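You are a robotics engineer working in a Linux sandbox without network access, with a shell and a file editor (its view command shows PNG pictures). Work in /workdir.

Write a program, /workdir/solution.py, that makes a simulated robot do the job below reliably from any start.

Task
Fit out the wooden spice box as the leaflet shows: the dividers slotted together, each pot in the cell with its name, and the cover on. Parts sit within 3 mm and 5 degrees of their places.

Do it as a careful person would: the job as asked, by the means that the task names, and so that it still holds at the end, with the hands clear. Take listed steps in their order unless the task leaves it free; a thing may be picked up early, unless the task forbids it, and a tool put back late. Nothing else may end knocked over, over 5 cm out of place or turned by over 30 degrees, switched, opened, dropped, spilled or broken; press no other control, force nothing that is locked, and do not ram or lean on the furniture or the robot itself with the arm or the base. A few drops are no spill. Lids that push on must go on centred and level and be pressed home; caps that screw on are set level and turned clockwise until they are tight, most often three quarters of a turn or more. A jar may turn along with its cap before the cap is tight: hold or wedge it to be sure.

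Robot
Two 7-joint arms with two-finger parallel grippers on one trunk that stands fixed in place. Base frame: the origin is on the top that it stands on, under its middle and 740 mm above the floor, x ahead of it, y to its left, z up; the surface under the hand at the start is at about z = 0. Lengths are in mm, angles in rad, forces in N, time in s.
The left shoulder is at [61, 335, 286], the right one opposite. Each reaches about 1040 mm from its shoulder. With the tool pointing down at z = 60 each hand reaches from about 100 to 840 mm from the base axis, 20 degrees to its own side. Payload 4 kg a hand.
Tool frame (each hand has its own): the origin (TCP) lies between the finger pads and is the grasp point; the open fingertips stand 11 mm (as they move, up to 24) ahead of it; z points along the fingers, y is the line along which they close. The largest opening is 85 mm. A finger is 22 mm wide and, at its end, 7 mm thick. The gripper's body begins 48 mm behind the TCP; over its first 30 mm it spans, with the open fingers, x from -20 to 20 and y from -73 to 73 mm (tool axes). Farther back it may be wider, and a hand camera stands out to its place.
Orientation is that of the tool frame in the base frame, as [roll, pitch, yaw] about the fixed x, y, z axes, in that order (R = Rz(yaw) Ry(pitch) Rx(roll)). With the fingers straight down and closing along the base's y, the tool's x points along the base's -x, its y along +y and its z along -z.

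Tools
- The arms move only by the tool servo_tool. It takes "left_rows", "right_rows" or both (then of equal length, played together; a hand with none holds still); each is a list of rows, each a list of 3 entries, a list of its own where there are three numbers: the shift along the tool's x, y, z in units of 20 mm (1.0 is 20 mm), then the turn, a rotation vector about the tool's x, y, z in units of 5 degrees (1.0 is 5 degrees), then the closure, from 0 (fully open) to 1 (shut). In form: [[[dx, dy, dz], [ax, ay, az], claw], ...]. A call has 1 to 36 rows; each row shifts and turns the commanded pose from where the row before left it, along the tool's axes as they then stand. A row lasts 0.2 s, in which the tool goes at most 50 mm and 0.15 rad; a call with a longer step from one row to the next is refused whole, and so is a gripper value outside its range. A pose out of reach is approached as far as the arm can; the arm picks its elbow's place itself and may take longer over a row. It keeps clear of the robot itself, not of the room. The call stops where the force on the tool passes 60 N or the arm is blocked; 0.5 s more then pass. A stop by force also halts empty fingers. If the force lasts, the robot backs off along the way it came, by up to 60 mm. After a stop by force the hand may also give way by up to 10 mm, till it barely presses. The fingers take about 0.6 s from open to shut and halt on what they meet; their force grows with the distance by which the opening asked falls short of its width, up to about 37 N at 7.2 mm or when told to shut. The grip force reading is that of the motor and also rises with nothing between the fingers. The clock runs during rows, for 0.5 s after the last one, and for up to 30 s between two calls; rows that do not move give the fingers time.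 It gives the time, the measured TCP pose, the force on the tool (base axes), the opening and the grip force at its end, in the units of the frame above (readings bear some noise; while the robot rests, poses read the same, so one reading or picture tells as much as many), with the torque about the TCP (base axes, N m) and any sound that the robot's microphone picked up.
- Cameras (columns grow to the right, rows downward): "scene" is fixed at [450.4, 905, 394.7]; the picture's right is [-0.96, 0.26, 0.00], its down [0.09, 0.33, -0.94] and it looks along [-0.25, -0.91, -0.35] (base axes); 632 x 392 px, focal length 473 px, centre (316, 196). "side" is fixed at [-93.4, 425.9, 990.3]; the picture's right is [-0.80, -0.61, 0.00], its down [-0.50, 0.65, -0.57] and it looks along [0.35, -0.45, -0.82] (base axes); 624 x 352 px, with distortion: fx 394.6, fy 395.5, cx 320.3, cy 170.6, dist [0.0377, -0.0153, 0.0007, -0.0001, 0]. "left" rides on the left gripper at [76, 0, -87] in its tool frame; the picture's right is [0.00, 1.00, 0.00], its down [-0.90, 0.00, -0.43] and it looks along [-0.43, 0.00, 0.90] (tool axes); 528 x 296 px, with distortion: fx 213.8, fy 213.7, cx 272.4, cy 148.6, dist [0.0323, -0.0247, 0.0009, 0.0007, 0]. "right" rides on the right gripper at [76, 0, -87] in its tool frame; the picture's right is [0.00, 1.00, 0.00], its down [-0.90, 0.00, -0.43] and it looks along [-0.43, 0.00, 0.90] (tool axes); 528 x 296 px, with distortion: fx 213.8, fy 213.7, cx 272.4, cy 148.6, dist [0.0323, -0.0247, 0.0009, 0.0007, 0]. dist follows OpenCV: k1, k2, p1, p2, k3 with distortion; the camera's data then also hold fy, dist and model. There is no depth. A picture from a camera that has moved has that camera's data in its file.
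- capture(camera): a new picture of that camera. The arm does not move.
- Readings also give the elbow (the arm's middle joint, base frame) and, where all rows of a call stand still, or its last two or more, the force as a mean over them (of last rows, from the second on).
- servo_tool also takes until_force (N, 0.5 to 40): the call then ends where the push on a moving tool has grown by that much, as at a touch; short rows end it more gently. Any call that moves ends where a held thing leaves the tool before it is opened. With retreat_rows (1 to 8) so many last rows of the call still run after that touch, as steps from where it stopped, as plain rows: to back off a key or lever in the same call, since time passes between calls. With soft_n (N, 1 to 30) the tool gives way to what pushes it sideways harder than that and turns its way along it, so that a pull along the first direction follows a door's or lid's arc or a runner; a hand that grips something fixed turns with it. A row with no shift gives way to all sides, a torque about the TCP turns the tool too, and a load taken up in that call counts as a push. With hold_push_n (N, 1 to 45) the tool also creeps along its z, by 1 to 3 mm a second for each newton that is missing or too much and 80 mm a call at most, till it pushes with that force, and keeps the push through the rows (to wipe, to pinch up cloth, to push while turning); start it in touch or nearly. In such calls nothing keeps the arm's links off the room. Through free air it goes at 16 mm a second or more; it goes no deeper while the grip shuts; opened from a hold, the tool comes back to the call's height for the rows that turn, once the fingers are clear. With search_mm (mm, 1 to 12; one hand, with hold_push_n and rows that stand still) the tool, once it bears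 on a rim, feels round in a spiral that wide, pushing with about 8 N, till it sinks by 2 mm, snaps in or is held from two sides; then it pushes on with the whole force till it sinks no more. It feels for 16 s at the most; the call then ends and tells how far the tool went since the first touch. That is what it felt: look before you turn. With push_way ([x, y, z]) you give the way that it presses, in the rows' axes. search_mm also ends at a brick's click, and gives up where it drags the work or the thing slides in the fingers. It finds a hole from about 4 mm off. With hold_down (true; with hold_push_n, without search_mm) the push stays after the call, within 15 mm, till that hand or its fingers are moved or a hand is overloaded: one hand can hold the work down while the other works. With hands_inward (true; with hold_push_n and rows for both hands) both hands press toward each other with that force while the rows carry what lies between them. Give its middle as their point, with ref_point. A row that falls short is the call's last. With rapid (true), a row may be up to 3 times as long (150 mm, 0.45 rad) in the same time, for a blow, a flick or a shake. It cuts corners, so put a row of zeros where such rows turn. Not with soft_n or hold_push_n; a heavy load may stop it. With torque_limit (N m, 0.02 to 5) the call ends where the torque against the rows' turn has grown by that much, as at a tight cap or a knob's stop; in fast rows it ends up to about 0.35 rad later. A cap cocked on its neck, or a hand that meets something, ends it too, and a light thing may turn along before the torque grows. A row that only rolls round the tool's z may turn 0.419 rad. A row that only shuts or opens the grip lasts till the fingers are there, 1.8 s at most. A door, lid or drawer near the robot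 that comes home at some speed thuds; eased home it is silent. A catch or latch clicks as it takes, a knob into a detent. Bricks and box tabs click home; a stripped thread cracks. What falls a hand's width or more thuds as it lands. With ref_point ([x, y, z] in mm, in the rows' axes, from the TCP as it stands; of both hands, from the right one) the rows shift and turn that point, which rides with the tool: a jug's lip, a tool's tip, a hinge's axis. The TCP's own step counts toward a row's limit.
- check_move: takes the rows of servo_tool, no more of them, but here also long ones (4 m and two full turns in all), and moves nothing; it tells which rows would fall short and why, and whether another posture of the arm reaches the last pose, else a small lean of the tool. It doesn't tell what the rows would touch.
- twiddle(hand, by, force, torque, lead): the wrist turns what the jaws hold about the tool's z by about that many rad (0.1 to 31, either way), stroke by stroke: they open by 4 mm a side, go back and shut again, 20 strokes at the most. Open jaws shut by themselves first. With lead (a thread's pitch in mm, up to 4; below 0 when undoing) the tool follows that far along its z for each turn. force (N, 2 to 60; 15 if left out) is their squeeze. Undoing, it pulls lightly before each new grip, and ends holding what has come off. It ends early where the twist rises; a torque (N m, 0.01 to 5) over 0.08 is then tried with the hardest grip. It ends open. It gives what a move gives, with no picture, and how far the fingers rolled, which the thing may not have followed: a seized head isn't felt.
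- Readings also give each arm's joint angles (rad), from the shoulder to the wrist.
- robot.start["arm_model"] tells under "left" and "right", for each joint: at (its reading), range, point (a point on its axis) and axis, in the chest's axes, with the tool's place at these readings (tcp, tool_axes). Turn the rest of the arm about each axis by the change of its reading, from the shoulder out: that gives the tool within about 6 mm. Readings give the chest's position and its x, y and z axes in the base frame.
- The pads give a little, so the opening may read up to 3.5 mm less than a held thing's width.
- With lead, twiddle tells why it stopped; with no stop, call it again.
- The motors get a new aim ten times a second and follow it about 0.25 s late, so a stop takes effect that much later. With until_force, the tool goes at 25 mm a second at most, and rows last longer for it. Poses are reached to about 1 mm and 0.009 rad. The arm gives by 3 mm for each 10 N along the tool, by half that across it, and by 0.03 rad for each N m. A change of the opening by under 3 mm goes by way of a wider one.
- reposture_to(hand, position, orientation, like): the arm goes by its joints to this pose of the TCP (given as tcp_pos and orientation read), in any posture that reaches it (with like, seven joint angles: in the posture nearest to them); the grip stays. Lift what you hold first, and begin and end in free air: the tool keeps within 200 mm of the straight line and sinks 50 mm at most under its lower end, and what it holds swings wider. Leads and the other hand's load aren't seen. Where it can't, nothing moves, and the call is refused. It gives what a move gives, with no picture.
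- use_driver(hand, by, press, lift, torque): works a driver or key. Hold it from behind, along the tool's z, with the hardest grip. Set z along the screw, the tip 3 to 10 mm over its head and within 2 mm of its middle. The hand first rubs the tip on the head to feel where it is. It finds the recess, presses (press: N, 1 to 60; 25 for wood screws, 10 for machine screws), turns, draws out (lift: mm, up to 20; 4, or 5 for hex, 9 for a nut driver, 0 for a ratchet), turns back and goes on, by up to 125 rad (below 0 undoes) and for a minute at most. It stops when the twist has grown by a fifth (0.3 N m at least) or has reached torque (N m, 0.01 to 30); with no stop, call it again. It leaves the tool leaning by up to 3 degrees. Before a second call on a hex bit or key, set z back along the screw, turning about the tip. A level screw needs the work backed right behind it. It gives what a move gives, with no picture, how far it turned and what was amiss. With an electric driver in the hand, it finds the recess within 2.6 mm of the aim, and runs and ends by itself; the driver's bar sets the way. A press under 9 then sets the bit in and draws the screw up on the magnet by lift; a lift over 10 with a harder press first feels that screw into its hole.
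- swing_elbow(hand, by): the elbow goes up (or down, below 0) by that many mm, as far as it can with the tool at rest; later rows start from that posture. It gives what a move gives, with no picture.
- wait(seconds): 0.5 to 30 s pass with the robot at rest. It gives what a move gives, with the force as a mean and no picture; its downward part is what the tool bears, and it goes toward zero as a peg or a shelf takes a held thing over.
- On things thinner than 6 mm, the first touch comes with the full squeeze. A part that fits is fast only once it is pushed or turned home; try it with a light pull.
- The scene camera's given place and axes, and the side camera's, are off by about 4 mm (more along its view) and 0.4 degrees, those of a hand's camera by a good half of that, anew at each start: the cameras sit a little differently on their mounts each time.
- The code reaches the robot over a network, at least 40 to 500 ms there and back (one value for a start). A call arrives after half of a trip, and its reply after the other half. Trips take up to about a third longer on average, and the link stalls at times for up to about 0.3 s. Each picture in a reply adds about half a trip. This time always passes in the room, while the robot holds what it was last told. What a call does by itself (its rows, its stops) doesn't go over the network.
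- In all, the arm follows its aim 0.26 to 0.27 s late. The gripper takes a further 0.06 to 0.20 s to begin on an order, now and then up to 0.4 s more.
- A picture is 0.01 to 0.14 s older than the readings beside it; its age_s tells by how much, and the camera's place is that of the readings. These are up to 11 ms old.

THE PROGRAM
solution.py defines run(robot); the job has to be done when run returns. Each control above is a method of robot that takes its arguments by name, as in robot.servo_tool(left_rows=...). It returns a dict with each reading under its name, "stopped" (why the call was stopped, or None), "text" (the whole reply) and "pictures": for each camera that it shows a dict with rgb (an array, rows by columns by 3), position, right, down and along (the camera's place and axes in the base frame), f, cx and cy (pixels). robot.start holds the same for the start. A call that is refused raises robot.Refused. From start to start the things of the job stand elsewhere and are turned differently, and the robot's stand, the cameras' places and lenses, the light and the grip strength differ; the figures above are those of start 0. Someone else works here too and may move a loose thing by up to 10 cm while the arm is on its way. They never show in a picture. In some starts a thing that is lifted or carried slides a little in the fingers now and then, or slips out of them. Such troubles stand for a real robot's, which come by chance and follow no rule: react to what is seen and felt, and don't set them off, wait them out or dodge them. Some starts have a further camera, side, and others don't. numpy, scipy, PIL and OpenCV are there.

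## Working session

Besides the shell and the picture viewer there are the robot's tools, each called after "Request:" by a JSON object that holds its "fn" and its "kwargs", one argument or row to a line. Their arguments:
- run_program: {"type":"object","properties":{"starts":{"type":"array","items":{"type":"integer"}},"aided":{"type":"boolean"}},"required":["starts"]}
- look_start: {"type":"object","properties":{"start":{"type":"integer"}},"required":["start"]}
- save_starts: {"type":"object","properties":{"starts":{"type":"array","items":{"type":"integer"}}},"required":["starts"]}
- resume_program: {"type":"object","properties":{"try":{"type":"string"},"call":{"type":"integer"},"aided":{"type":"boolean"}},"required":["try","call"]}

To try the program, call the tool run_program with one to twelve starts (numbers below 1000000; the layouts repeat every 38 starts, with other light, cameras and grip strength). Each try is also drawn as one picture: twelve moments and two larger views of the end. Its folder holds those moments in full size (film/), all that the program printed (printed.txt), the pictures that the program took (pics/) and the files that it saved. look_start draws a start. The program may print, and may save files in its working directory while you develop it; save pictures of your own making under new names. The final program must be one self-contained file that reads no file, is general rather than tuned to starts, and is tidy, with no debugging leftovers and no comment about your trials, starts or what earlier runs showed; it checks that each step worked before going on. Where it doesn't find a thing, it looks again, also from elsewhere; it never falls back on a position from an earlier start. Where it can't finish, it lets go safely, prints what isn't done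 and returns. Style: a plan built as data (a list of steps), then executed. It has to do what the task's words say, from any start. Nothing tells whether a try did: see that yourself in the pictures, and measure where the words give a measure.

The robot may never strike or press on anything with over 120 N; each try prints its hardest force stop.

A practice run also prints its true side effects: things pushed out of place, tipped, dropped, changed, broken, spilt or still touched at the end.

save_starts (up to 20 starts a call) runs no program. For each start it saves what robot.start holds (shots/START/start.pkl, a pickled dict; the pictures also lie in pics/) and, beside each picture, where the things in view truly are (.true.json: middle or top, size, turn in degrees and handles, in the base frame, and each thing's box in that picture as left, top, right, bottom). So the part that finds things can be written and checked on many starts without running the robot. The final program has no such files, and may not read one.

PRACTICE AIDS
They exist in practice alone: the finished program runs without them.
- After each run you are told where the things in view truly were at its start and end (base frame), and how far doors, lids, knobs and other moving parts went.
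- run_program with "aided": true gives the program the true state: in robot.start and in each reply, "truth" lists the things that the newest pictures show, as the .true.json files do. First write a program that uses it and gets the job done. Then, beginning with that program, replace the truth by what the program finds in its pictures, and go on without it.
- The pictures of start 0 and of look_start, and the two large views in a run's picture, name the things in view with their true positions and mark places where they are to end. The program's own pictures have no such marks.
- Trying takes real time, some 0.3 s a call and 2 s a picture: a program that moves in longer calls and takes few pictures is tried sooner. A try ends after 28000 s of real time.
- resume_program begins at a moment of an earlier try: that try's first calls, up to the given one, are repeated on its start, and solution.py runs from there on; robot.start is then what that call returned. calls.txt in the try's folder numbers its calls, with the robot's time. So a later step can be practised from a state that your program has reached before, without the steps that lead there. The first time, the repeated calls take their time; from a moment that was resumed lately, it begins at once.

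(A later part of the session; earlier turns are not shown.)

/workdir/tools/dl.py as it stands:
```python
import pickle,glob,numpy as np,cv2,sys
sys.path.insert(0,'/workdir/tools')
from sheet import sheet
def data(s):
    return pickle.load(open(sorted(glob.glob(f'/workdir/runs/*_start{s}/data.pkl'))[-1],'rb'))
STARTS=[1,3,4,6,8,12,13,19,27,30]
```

View /workdir/start0/pics/000_side.png

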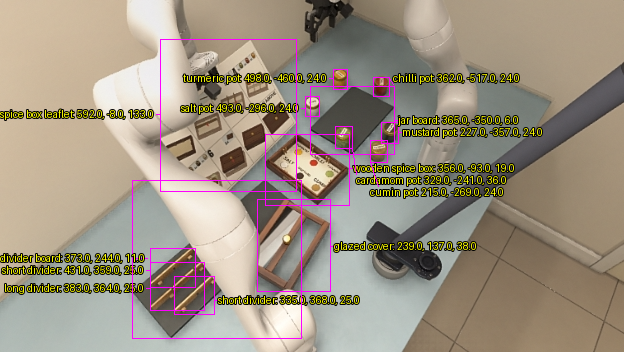

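```bash
cd /workdir; grep -H "STOP" runs/*/trace.txt | grep -v "push on\|touch" | sed 's/J \[.*\] STOP/STOP/' | cut -c6-260 | head -50; grep -h "STOP" runs/019*/trace.txt | sed 's/.*STOP//' | sed 's/[0-9.]\+/N/g' | sort | uniq -c
```

```text
011_start7/trace.txt:#61 123s set_in>lower>step l[8] [ 401.2 -138.7   42.9] F [ 0.3 -0.8  0.6] gap 3.9 STOP stopped in row 8 (left hand): the force on the tool changed by as much as was asked; the commanded pose now lies on the row's line, as far along as
011_start7/trace.txt:#84 166s set_in>lower>step l[8] [ 406.7 -161.4   42.3] F [-0.4 -0.8 -0.1] gap 4.1 STOP stopped in row 8 (left hand): the force on the tool changed by as much as was asked; the commanded pose now lies on the row's line, as far along as
011_start7/trace.txt:#107 209s set_in>lower>step l[8] [ 405.1 -161.5   42.6] F [0.4 0.4 0.8] gap 3.9 STOP stopped in row 7 (left hand): the force on the tool changed by as much as was asked; the commanded pose now lies on the row's line, as far along as t
011_start7/trace.txt:#119 224s reach>go>go l[17] [366.7 331.7  77.2] F [-0.1  0.   0.4] gap 0.0 STOP stopped in row 1 (left hand): the held thing left the tool; the commanded pose is now the measured one 
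011_start7/trace.txt:#166 313s set_in>lower>step l[8] [ 363.5 -101.4   41.3] F [-0.4  0.6  1.6] gap 3.9 STOP stopped in row 8 (left hand): the force on the tool changed by as much as was asked; the commanded pose now lies on the row's line, as far along a
012_start2/trace.txt:#63 154s set_in>lower>step l[8] [ 335.4 -147.7   41.1] F [0.1 0.3 1.3] gap 4.0 STOP stopped in row 8 (left hand): the force on the tool changed by as much as was asked; the commanded pose now lies on the row's line, as far along as th
012_start2/trace.txt:#87 198s set_in>lower>step l[8] [352.1 -98.3  40.7] F [0.1 1.2 0.4] gap 4.0 STOP stopped in row 8 (left hand): the force on the tool changed by as much as was asked; the commanded pose now lies on the row's line, as far along as the t
012_start2/trace.txt:#113 244s set_in>lower>step l[8] [ 352.  -162.5   41.6] F [ 0.  -0.1  0.4] gap 4.0 STOP stopped in row 8 (left hand): the force on the tool changed by as much as was asked; the commanded pose now lies on the row's line, as far along a
012_start2/trace.txt:#136 287s set_in>lower>step r[8] [367.  -66.4  62.1] F [-0.8  0.3  0.3] gap 50.0 STOP stopped in row 7 (right hand): the force on the tool changed by as much as was asked; the commanded pose now lies on the row's line, as far along as
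012_start2/trace.txt:#208 440s set_in>lower>step r[8] [ 367.7 -130.7   62.4] F [-0.4 -0.2  0.9] gap 50.0 STOP stopped in row 6 (right hand): the force on the tool changed by as much as was asked; the commanded pose now lies on the row's line, as far along
012_start2/trace.txt:#229 478s set_in>lower>step r[8] [ 366.9 -194.1   62.4] F [-0.5 -1.   1.2] gap 50.1 STOP stopped in row 6 (right hand): the force on the tool changed by as much as was asked; the commanded pose now lies on the row's line, as far along
012_start2/trace.txt:#250 514s set_in>lower>step r[8] [307.  -68.7  63. ] F [ 0.1 -0.7  0.2] gap 49.6 STOP stopped in row 8 (right hand): the force on the tool changed by as much as was asked; the commanded pose now lies on the row's line, as far along as
012_start2/trace.txt:#274 563s set_in>lower>step r[8] [ 303.8 -130.4   63.3] F [-0.4  0.3  1.1] gap 49.3 STOP stopped in row 7 (right hand): the force on the tool changed by as much as was asked; the commanded pose now lies on the row's line, as far along
012_start2/trace.txt:#293 600s set_in>lower>step r[8] [ 303.  -194.3   62.6] F [ 0.7 -0.5  0.5] gap 49.1 STOP stopped in row 6 (right hand): the force on the tool changed by as much as was asked; the commanded pose now lies on the row's line, as far along
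012_start2/trace.txt:#318 648s set_in>lower>step r[8] [ 334.1 -129.5   95.9] F [ 2.3 -0.1 -2.8] gap 22.0 STOP stopped in row 8 (right hand): the force on the tool changed by as much as was asked; the commanded pose now lies on the row's line, as far along
012_start4/trace.txt:#54 124s set_in>lower>step r[8] [ 454.2 -309.7   43.4] F [-1.3 -0.8  0.2] gap 4.2 STOP stopped in row 8 (right hand): the force on the tool changed by as much as was asked; the commanded pose now lies on the row's line, as far along a
012_start4/trace.txt:#78 167s set_in>lower>step r[8] [ 478.3 -306.3   42.9] F [-0.8  0.8 -0.7] gap 4.1 STOP stopped in row 8 (right hand): the force on the tool changed by as much as was asked; the commanded pose now lies on the row's line, as far along a
012_start4/trace.txt:#104 212s set_in>lower>step r[8] [ 428.9 -266.    40.3] F [ 0.6 -0.6  0.9] gap 3.9 STOP stopped in row 8 (right hand): the force on the tool changed by as much as was asked; the commanded pose now lies on the row's line, as far along 
012_start4/trace.txt:#126 253s set_in>lower>step r[8] [ 473.6 -371.    61.3] F [0.1 0.3 1.4] gap 49.5 STOP stopped in row 7 (right hand): the force on the tool changed by as much as was asked; the commanded pose now lies on the row's line, as far along as
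012_start4/trace.txt:#142 288s put>set_aside>step r[16] [ 606.8 -607.6   44.1] F [0.1 0.1 0.4] gap 49.4 STOP stopped in row 14 (right hand): the force on the tool changed by as much as was asked; the commanded pose now lies on the row's line, as far along
012_start4/trace.txt:#157 317s put>set_aside>step r[16] [ 396.3 -518.7   48.2] F [-0.5  0.4  0.1] gap 49.5 STOP stopped in row 13 (right hand): the force on the tool changed by as much as was asked; the commanded pose now lies on the row's line, as far al
012_start4/trace.txt:#177 351s set_in>lower>step r[8] [ 420.3 -325.9   62.5] F [-0.3 -0.1  0.9] gap 49.2 STOP stopped in row 6 (right hand): the force on the tool changed by as much as was asked; the commanded pose now lies on the row's line, as far along
012_start4/trace.txt:#194 385s put>set_aside>step r[16] [ 352.8 -468.    47.6] F [ 0.2 -0.4  0.1] gap 49.2 STOP stopped in row 12 (right hand): the force on the tool changed by as much as was asked; the commanded pose now lies on the row's line, as far al
012_start4/trace.txt:#214 419s set_in>lower>step r[8] [ 371.8 -281.2   62.7] F [-1.   0.3  0.7] gap 49.2 STOP stopped in row 5 (right hand): the force on the tool changed by as much as was asked; the commanded pose now lies on the row's line, as far along
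012_start4/trace.txt:#231 454s put>set_aside>step r[16] [ 598.3 -607.5   50.5] F [-0.2 -0.2  0. ] gap 49.9 STOP stopped in row 12 (right hand): the force on the tool changed by as much as was asked; the commanded pose now lies on the row's line, as far al
012_start4/trace.txt:#253 494s set_in>lower>step r[8] [ 511.8 -315.8   73.6] F [0.4 0.  0.1] gap 49.3 STOP stopped in row 6 (right hand): the force on the tool changed by as much as was asked; the commanded pose now lies on the row's line, as far along as
012_start4/trace.txt:#280 544s set_in>lower>step r[8] [ 462.8 -278.    63. ] F [0.2 0.4 0.4] gap 49.4 STOP stopped in row 5 (right hand): the force on the tool changed by as much as was asked; the commanded pose now lies on the row's line, as far along as
012_start4/trace.txt:#285 551s set_in>lower>step r[8] [ 462.6 -277.9   63. ] F [0.7 0.  0.2] gap 49.4 STOP stopped in row 3 (right hand): the force on the tool changed by as much as was asked; the commanded pose now lies on the row's line, as far along as
012_start4/trace.txt:#290 558s set_in>lower>step r[8] [ 462.8 -278.5   63.2] F [ 1.1 -0.8  0.9] gap 49.4 STOP stopped in row 5 (right hand): the force on the tool changed by as much as was asked; the commanded pose now lies on the row's line, as far along
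012_start4/trace.txt:#315 603s set_in>lower>step r[8] [ 459.9 -275.3   63.6] F [-0.5  0.4  1.4] gap 49.5 STOP stopped in row 6 (right hand): the force on the tool changed by as much as was asked; the commanded pose now lies on the row's line, as far along
012_start4/trace.txt:#340 655s recover>set_aside>step r[16] [ 572.3 -185.5   56.7] F [-0.3  0.4  0.2] gap 49.0 STOP stopped in row 12 (right hand): the force on the tool changed by as much as was asked; the commanded pose now lies on the row's line, as fa
012_start4/trace.txt:#358 691s set_in>lower>step r[8] [ 412.  -234.8   61.9] F [-0.1 -0.6  1. ] gap 49.3 STOP stopped in row 7 (right hand): the force on the tool changed by as much as was asked; the commanded pose now lies on the row's line, as far along
012_start4/trace.txt:#381 732s set_in>lower>step r[8] [ 442.1 -301.4   95.2] F [ 0.8  0.  -4.3] gap 21.7 STOP stopped in row 8 (right hand): the force on the tool changed by as much as was asked; the commanded pose now lies on the row's line, as far along
013_start13/trace.txt:#140 354s recover>set_aside>step l[16] [272.4 385.7  46.6] F [-0.3  1.   1.6] gap 3.9 STOP stopped in row 13 (left hand): the force on the tool changed by as much as was asked; the commanded pose now lies on the row's line, as far al
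013_start13/trace.txt:#164 400s recover>set_aside>step l[16] [271.1 387.8  45.6] F [ 0.7  0.  -0.3] gap 3.8 STOP stopped in row 12 (left hand): the force on the tool changed by as much as was asked; the commanded pose now lies on the row's line, as far al
013_start13/trace.txt:#217 526s recover>set_aside>step l[16] [270.9 388.7  45.5] F [ 0.9 -0.5  0.3] gap 4.1 STOP stopped in row 14 (left hand): the force on the tool changed by as much as was asked; the commanded pose now lies on the row's line, as far al
013_start13/trace.txt:#241 571s recover>set_aside>step l[16] [271.7 390.4  47.2] F [-0.2 -0.7  0.8] gap 4.0 STOP stopped in row 12 (left hand): the force on the tool changed by as much as was asked; the commanded pose now lies on the row's line, as far al
013_start13/trace.txt:#265 616s recover>set_aside>step l[16] [270.7 386.   47.1] F [ 0.6 -0.5  0.2] gap 4.1 STOP stopped in row 12 (left hand): the force on the tool changed by as much as was asked; the commanded pose now lies on the row's line, as far al
013_start13/trace.txt:#318 742s recover>set_aside>step l[16] [268.3 385.1  56.7] F [1.1 0.3 0.6] gap 4.2 STOP stopped in row 6 (left hand): the force on the tool changed by as much as was asked; the commanded pose now lies on the row's line, as far along 
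013_start13/trace.txt:#342 788s recover>set_aside>step l[16] [264.1 377.7  66.9] F [-0.4  0.5  1. ] gap 4.1 STOP stopped in row 8 (left hand): the force on the tool changed by as much as was asked; the commanded pose now lies on the row's line, as far alo
013_start19/trace.txt:#70 192s set_in>lower>step l[8] [185.1   3.5  40.5] F [0.1 0.2 1.1] gap 3.9 STOP stopped in row 7 (left hand): the force on the tool changed by as much as was asked; the commanded pose now lies on the row's line, as far along as the 
013_start19/trace.txt:#100 248s set_in>lower>step l[8] [207.6  52.2  43.3] F [-1.9  0.8  0.2] gap 3.8 STOP stopped in row 8 (left hand): the force on the tool changed by as much as was asked; the commanded pose now lies on the row's line, as far along as 
013_start27/trace.txt:#64 140s set_in>lower>step l[8] [ 230.8 -155.4   60.9] F [ 0.2 -0.1  0.3] gap 3.9 STOP stopped in row 5 (left hand): the force on the tool changed by as much as was asked; the commanded pose now lies on the row's line, as far along a
013_start27/trace.txt:#65 142s set_in>lower>step l[8] [ 231.2 -155.3   60.8] F [-0.3  0.7  1.3] gap 3.9 STOP stopped in row 6 (left hand): the force on the tool changed by as much as was asked; the commanded pose now lies on the row's line, as far along a
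013_start27/trace.txt:#78 159s set_in>lower>step l[8] [ 231.4 -154.4   43.6] F [ 0.8 -0.5  0.3] gap 3.9 STOP stopped in row 8 (left hand): the force on the tool changed by as much as was asked; the commanded pose now lies on the row's line, as far along a
013_start27/trace.txt:#134 261s recover>set_aside>step l[16] [369.8 334.4  44.4] F [ 0.6 -0.3  0.4] gap 4.2 STOP stopped in row 13 (left hand): the force on the tool changed by as much as was asked; the commanded pose now lies on the row's line, as far al
013_start27/trace.txt:#158 297s recover>set_aside>step l[16] [369.9 335.1  46.6] F [-0.9 -0.8  0.5] gap 4.1 STOP stopped in row 12 (left hand): the force on the tool changed by as much as was asked; the commanded pose now lies on the row's line, as far al
013_start27/trace.txt:#184 337s recover>set_aside>step l[16] [370.7 333.8  45.1] F [-0.5 -0.1  0.2] gap 4.1 STOP stopped in row 13 (left hand): the force on the tool changed by as much as was asked; the commanded pose now lies on the row's line, as far al
013_start27/trace.txt:#229 426s set_in>lower>step l[8] [ 255.8 -170.6   44.1] F [-0.8  0.1  1.8] gap 4.1 STOP stopped in row 8 (left hand): the force on the tool changed by as much as was asked; the commanded pose now lies on the row's line, as far along 
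013_start27/trace.txt:#254 472s set_in>lower>step r[8] [260.3 -74.3  61.9] F [ 0.4  0.2 -0.2] gap 49.9 STOP stopped in row 4 (right hand): the force on the tool changed by as much as was asked; the commanded pose now lies on the row's line, as far along a
     22  stopped in row N (left hand): the force on the tool changed by as much as was asked; the commanded pose now lies on the row's line, as far along as the tool got 
      1  stopped in row N (left hand): the held thing left the tool; the commanded pose is now the measured one 
     99  stopped in row N (right hand): the force on the tool changed by as much as was asked; the commanded pose now lies on the row's line, as far along as the tool got 
      4  stopped in row N (right hand): the held thing left the tool; the commanded pose is now the measured one 
```

```bash
cd /workdir; cat tools/pl.py; cat tools/lib.py; cat tools/l5.py | head -60; cat tools/tr.sh tools/ev.sh
```

```text
from lib import *
def cases():
    for c in pickle.load(open('/workdir/tmp/pots.pkl','rb')):
        v=View.__new__(View); v.__dict__=dict(c['view']); e=Eye(); e.__dict__=v.eye; v.eye=e; v.rgb=v.rgb.astype(np.float32); v.images={}
        th={k:Thing(*a) for k,a in c['things'].items()}
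        yield c,v,th[c['name']],[t for k,t in th.items() if k!=c['name']]
import sys; sys.path.insert(0,'/workdir/tools')
from dl import *
import glob as _g
for _f in sorted(_g.glob('/workdir/src/[a-z]_*.py')): exec(compile(open(_f).read(),_f,'exec'))
np.set_printoptions(precision=2,suppress=True,linewidth=200)
def views(s):
    d=data(s); E={'left':Eye(),'right':Eye()}; out=[]
    for l in d['log']:
        v=View(l['pic'],E[l['side']],l['pose'],l['gap']); v.tag=l['tag']; v.side=l['side']; v.raw=l['pic']['rgb']; out.append(v)
    return out,d['truth']
def tpose(t): return flat(t['centre'][0],t['centre'][1],t['foot_top_z'][0],t['yaw']*DEG)
def show(v,k=1.0): return np.clip(v.rgb[...,::-1]*k,0,255).astype(np.uint8)
def pixel_rays(v,step=1):
    h,w=v.free.shape; uv=grid(np.arange(0,h,step),np.arange(0,w,step))[:,::-1].astype(np.float64)
    K=np.array([[v.focal[0],0,v.centre[0]],[0,v.focal[1],v.centre[1]],[0,0,1]])
    xy=cv2.undistortPoints(uv[:,None],K,np.array(v.lens,float))[:,0]
    return np.c_[xy,np.ones(len(xy))]@v.camera[:3,:3].T
KIND={'wooden spice box':'box','glazed cover':'cover','long divider':'long','short divider':'short',**{n+' pot':n for n in CELLS}}
def true_things(T):
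    out=[]
    for t in T:
        if t['name'] in KIND:
            k=KIND[t['name']]; P=tpose(t)
            if k in('long','short'): P=P@shift(z=26)
            if k=='cover': P[2,3]=t['centre'][2]-29.5
            th=Thing(k,P); th.t=t; out.append(th)
    return out
def overlay(v,things,others=(),k=3,reach=2.5,crop=True,pad=12):
    im=cv2.resize(show(v,1.2),None,fx=k,fy=k,interpolation=cv2.INTER_CUBIC); allp=[]
    for th in things:
        P,A,m,w=find_edges(v,th,[o for o in list(others)+list(things) if o is not th],reach)
        if not len(P): continue
        uv=(v.project(P)[0]+.5)*k-.5; q=(v.project(P+m[:,None]*A/(A*A).sum(1)[:,None])[0]+.5)*k-.5; allp.append(uv)
        for a,b,ww,mm in zip(uv,q,w,m):
            c=(255,0,0) if ww<=.06 else (0,255,0) if abs(mm)<1 else (0,0,255)
            cv2.circle(im,tuple((a*16).astype(int)),14,c,-1,cv2.LINE_AA,4)
            if ww>.06: cv2.line(im,tuple((a*16).astype(int)),tuple((b*16).astype(int)),c,1,cv2.LINE_AA,4)
    if crop and allp:
        a=np.vstack(allp); lo=np.maximum(a.min(0)-pad*k,0).astype(int); hi=(a.max(0)+pad*k).astype(int); im=im[lo[1]:hi[1],lo[0]:hi[0]]
    return im
def pv(P): return np.r_[P[:3,3],yaw_of(P)/DEG,tilt_of(P)/DEG]
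def calibrated(s):
    vs,T=views(s); th=true_things(T); box=[t for t in th if t.kind=='box'][0]
    bv=[v for v in vs if v.tag=='box']; e=bv[0].eye
    fit(box,bv,calibrate=e,reaches=(8,6,4,2.5)); fit(box,bv+[v for v in vs if v.side=='right' and v.tag!='box'],[t for t in th if t is not box],calibrate=e,reaches=(3,2,2))
    return vs,T,th,box
def cached(s):
    vs,T=views(s); vs[0].eye.correction=pickle.load(open('/workdir/tmp/cal.pkl','rb'))[s]; return vs,T,true_things(T)
def xviews(pat,eye):
    out=[]
    for f in sorted(glob.glob(pat)):
        d=pickle.load(open(f,'rb')); side,p=list(d['pictures'].items())[0]
        C=np.eye(4); C[:3,:3]=Rotation.from_matrix(np.array([p['right'],p['down'],p['along']]).T).as_matrix(); C[:3,3]=p['position']
        M=shift(75.7,.2,-87.1)@turn(y=-25.45*DEG)@turn(z=90*DEG)
        v=View(p,eye,C@inverse(M),85); v.raw=p['rgb']; out.append(v)
    return out
def regress(pairs,minn=25):
    """pairs: (thing, view, others). Offsets of straight edges grouped by symmetry."""
    R={}
    for t,v,oth in pairs:
        P,A,m,w=find_edges(v,t,oth,3)
        if not len(P): continue
        L=carry(inverse(t.pose),P); Al=A@t.pose[:3,:3]; eye=carry(inverse(t.pose),v.origin)
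        for l,a,mm,ww in zip(L,Al,m,w):
            if ww<.08: continue
            ax=np.argmin(abs(a))
            if abs(a[ax])>1e-6: continue
            o=[k for k in range(3) if k!=ax]; sg=np.array([np.sign(l[0]) or 1,np.sign(l[1]) or 1,1])
            key=('xyz'[ax],)+tuple(float(x) for x in np.round((l*sg)[o],1))
            R.setdefault(key,[]).append(np.r_[(a*sg)[o],mm])
    for k in sorted(R):
        a=np.array(R[k]); x=np.zeros(2)
        if len(a)<minn: continue
        for _ in range(10):
            w=1/(1+((a[:,2]-a[:,:2]@x)/.7)**2); x=np.linalg.solve((a[:,:2].T*w)@a[:,:2]+np.eye(2)*1,(a[:,:2].T*w)@a[:,2])
        print(k,len(a),x,'mad %.2f -> %.2f'%(np.median(abs(a[:,2])),np.median(abs(a[:,2]-a[:,:2]@x))))
from pl import *
import time
R={(r[1],r[2]):r for r in pickle.load(open('/workdir/tmp/l1.pkl','rb'))}; A=[]; t0=time.time()
for c,v,p,o in cases():
    r=R[c['run'],c['n']]
    if c['truth']['tilt']>2: continue
    P=shift(*(np.array(c['truth']['centre'])+r[7:10]-p.middle))@p.pose
    Q,s=read_label(c['name'],P,v); other=max(read_label(k,P,v)[1] for k in CELLS if k!=c['name']) if len(A)%8==0 else np.nan
    e=carry(Q,[0,0,23.75])-c['truth']['centre']
    bx=[t for t in o if t.kind=='box'][0]
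    A.append((('pick','hand','sits').index(c['tag']),s,other,wrap(yaw_of(Q)-c['truth']['yaw']*DEG)/DEG,*e[:2],*r[7:9],r[4],*untwist(inverse(P)@Q)[:2]))
A=np.array(A); print('%.0f ms'%((time.time()-t0)/len(A)*1000))
for k in range(3):
    B=A[A[:,0]==k]; g=B[:,1]>.55; print(k,len(B),(~g).sum(),'yaw',np.percentile(np.abs(B[g,3]),[50,95,100]),'label xy',np.percentile(np.hypot(B[g,4],B[g,5]),[50,90,99]),'edge xy',np.percentile(np.hypot(B[g,6],B[g,7]),[50,90,99]),'mean',np.percentile(np.hypot(B[g,4]+B[g,6],B[g,5]+B[g,7])/2,[50,90,99]),'other',np.nanpercentile(B[:,2],[50,95,100]),'margin',np.nanmin(B[g,1]-B[g,2]),'diff',np.percentile(np.hypot(B[g,9],B[g,10]),[50,90,99]))
#!/bin/bash
# tr.sh RUN FROM TO : compact trace between call numbers
[ -n "$J" ] && X="s/JJ//" || X="s/J \\[[^]]*\\]//"
awk -v a=$2 -v b=${3:-99999} '/^#/{n=substr($1,2)+0} n>=a&&n<=b' /workdir/runs/$1/trace.txt | sed -E "$X" | sed -E 's/ \([0-9.]+s\)$//; s/ +/ /g; s/\[ /[/g' | cut -c1-${W:-150}
# ev.sh RUN PATTERN BEFORE AFTER : trace lines round the first matches
cd /workdir; grep -m${5:-1} -B$3 -A$4 "$2" runs/$1/trace.txt | sed -E 's/ J \[[^]]*\]//; s/  +/ /g; s/ F \[[^]]*\]//; s/\([0-9.]+s\)//; s/; the commanded.*//' | cut -c1-${W:-135}
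```

```bash
cd /workdir; grep -H "left the tool" runs/*/trace.txt | sed -E 's/ F \[[^]]*\]//; s/J \[.*\] STOP stopped/STOP/; s/\(.*//' | cut -c6-160; grep -c "" runs/019*/printed.txt | head -0; grep -H "not between\|askew" runs/01[5-9]*/printed.txt | cut -c6-120; cat tools/p1.py | head -30; cat tools/l1.py
```

```text
011_start7/trace.txt:#119 224s reach>go>go l[17] [366.7 331.7  77.2] gap 0.0 STOP in row 1 
017_start13/trace.txt:#221 434s put>set_in>approach l[11] [ 157.7 -110.8   83.1] gap 0.0 STOP in row 11 
017_start19/trace.txt:#56 156s put>pick_up>step l[5] [273.5 506.   75.5] gap 0.0 STOP in row 5 
017_start19/trace.txt:#239 484s put>pick_up>step l[5] [322.2 503.8  75.8] gap 0.0 STOP in row 5 
017_start19/trace.txt:#402 824s put>pick_up>step r[5] [ 224.2 -133.3   96. ] gap 0.0 STOP in row 5 
018_start19/trace.txt:#115 301s go>travel>go l[18] [257.9 238.1 124.7] gap 0.0 STOP in row 11 
019_start12/trace.txt:#213 378s go>travel>go r[20] [433.4 -86.4 143.1] gap 0.0 STOP in row 8 
019_start12/trace.txt:#318 565s carry_out>recover>step r[7] [373.2 -73.1  82.2] gap 0.1 STOP in row 3 
019_start14/trace.txt:#114 236s go>travel>go l[30] [330.7 416.1  91.8] gap 0.0 STOP in row 3 
019_start14/trace.txt:#202 382s put>pick_up>step r[5] [ 294.  -467.8   97.9] gap 0.0 STOP in row 5 
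019_start3/trace.txt:#47 115s put>pick_up>step r[5] [314.9 364.7  76.4] gap 0.0 STOP in row 5 
017_start13/printed.txt:right divider: the right divider is not between the fingers
017_start13/printed.txt:the right divider is not between the fingers
017_start19/printed.txt:long divider: the long divider is not between the fingers
017_start19/printed.txt:the long divider is not between the fingers
017_start19/printed.txt:right divider: the right divider is not between the fingers
017_start19/printed.txt:the right divider is not between the fingers
017_start19/printed.txt:mustard: the mustard is not between the fingers
017_start19/printed.txt:the mustard is not between the fingers
018_start19/printed.txt:the right divider is not between the fingers
018_start19/printed.txt:right divider: the right divider is not between the fingers
018_start19/printed.txt:the right divider is not between the fingers
018_start19/printed.txt:right divider: the right divider is not between the fingers
018_start19/printed.txt:the right divider is not between the fingers
018_start19/printed.txt:right divider: the right divider is not between the fingers
018_start19/printed.txt:the right divider is not between the fingers
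018_start19/printed.txt:right divider: the right divider is not between the fingers
018_start19/printed.txt:the right divider is not between the fingers
019_start12/printed.txt:the cardamom is not between the fingers
019_start12/printed.txt:cumin: the cumin is not between the fingers
019_start12/printed.txt:the cumin is not between the fingers
019_start14/printed.txt:the right divider is not between the fingers
019_start14/printed.txt:cardamom: the cardamom is not between the fingers
019_start14/printed.txt:the cardamom is not between the fingers
019_start3/printed.txt:long divider: the long divider is not between the fingers
019_start3/printed.txt:the long divider is not between the fingers
from rl import *
import re
# collect hypotheses (agreement, share, bonus, adrift, error) for pot views with known truth
src=open('/workdir/src/d_search.py').read()
code=src[src.index('def fit_pot'):src.index('def find_pot')].replace("found.append((agreement(pot, view, others, centre) + 200 * share + bonus - 25 * adrift, pot, share))","a=agreement(pot, view, others, centre); LOG.append((a,share,bonus,adrift,pot.pose.copy())); found.append((a + 200 * share + bonus - 25 * adrift, pot, share))")
exec(code,globals()); import lib; lib.fit_pot=fit_pot
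out=[]
def score(tag,t):
    c=np.array(t['centre']); out.append((tag,[(a,s,b,d,np.linalg.norm(carry(P,[0,0,24])-c),abs(tilt_of(P)/DEG-t['tilt'])) for a,s,b,d,P in LOG]))
for name in sys.argv[1:]:
    R=Run(name); T0={t['name'][:-4]:t for t in R.start['truth'] if t['name'].endswith(' pot')} if not isinstance(R.start['truth'],dict) else {t['name'][:-4]:t for t in R.start['truth']['things'] if t['name'].endswith(' pot')}
    for n in R.pics:
        sn=R.snap(n); who=sn['who']
        if sn['held'] or not (who[-1]=='pick_up' or 'take_stock_of_pots' in who) or 'calibrate' in who: continue
        v=R.view(n); T=R.things(n)
        if not v.eye.correction[:3,3].any(): continue
        cur={t['name'][:-4]:t for t in R.truth(n) if t['name'].endswith(' pot')}
        if not cur: continue
        k=min(cur,key=lambda k:np.linalg.norm(carry(inverse(v.tool),cur[k]['centre'])[:2]+[10,0])); t=cur[k]
        if np.linalg.norm(carry(inverse(v.tool),t['centre'])[:2])>60: continue
        others=[x for q,x in T.items() if q!=k]
        if who[-1]=='pick_up': LOG=[]; fit_pot(k,[T[k].pose],v,others,(7,4,2.5,2)); score((name,n,k,'track'),t)
        else: LOG=[]; find_pot(v,np.array(t['centre'][:2])+[3,-2],[x for q,x in T.items() if q not in CELLS]); score((name,n,k,'find'),t)
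pickle.dump(out,open('/workdir/tmp/hyp.pkl','wb'))
for w in (200,400,700,1000,2000):
  for bo in (1,2,4):
    bad=[]
    for tag,H in out:
        h=max(H,key=lambda h:h[0]+w*h[1]+bo*h[2]-25*h[3])
        if h[4]>3 or h[5]>5: bad.append((tag[1],tag[2][:4],round(h[4]),round(h[5])))
from pl import *
R=[]
for c,v,p,o in cases():
    if c['tag']!='hand':
        q,sh=fit_pot(p.kind,[p.pose],v,o,(6,4,2.5,2)); p.pose=q.pose
    else: sh=fit(copy.copy(p),[v],o,FIXED)
    a,cl=read_label(p,[v]); e=wrap(yaw_of(p.pose)+a-c['truth']['yaw']*DEG)/DEG
    R.append((c['tag'],c['run'],c['n'],c['name'],sh,cl,e,*(p.middle-c['truth']['centre'])))
pickle.dump(R,open('/workdir/tmp/l1.pkl','wb'))
for tag in('pick','hand','sits'):
    A=np.array([r[4:] for r in R if r[0]==tag]); print(tag,len(A),'share',np.percentile(A[:,0],[1,5,25,50]),'clear',np.percentile(A[:,1],[1,5,25,50]),'xy',np.percentile(np.hypot(A[:,3],A[:,4]),[50,90,99]))
    for lo,hi in((0,.3),(.3,.36),(.36,.42),(.42,.5),(.5,.6),(.6,1)):
        m=(A[:,1]>=lo)&(A[:,1]<hi)
        if m.any(): print('   ',lo,m.sum(),np.percentile(np.abs(A[m,2]),[50,90,100]))
```

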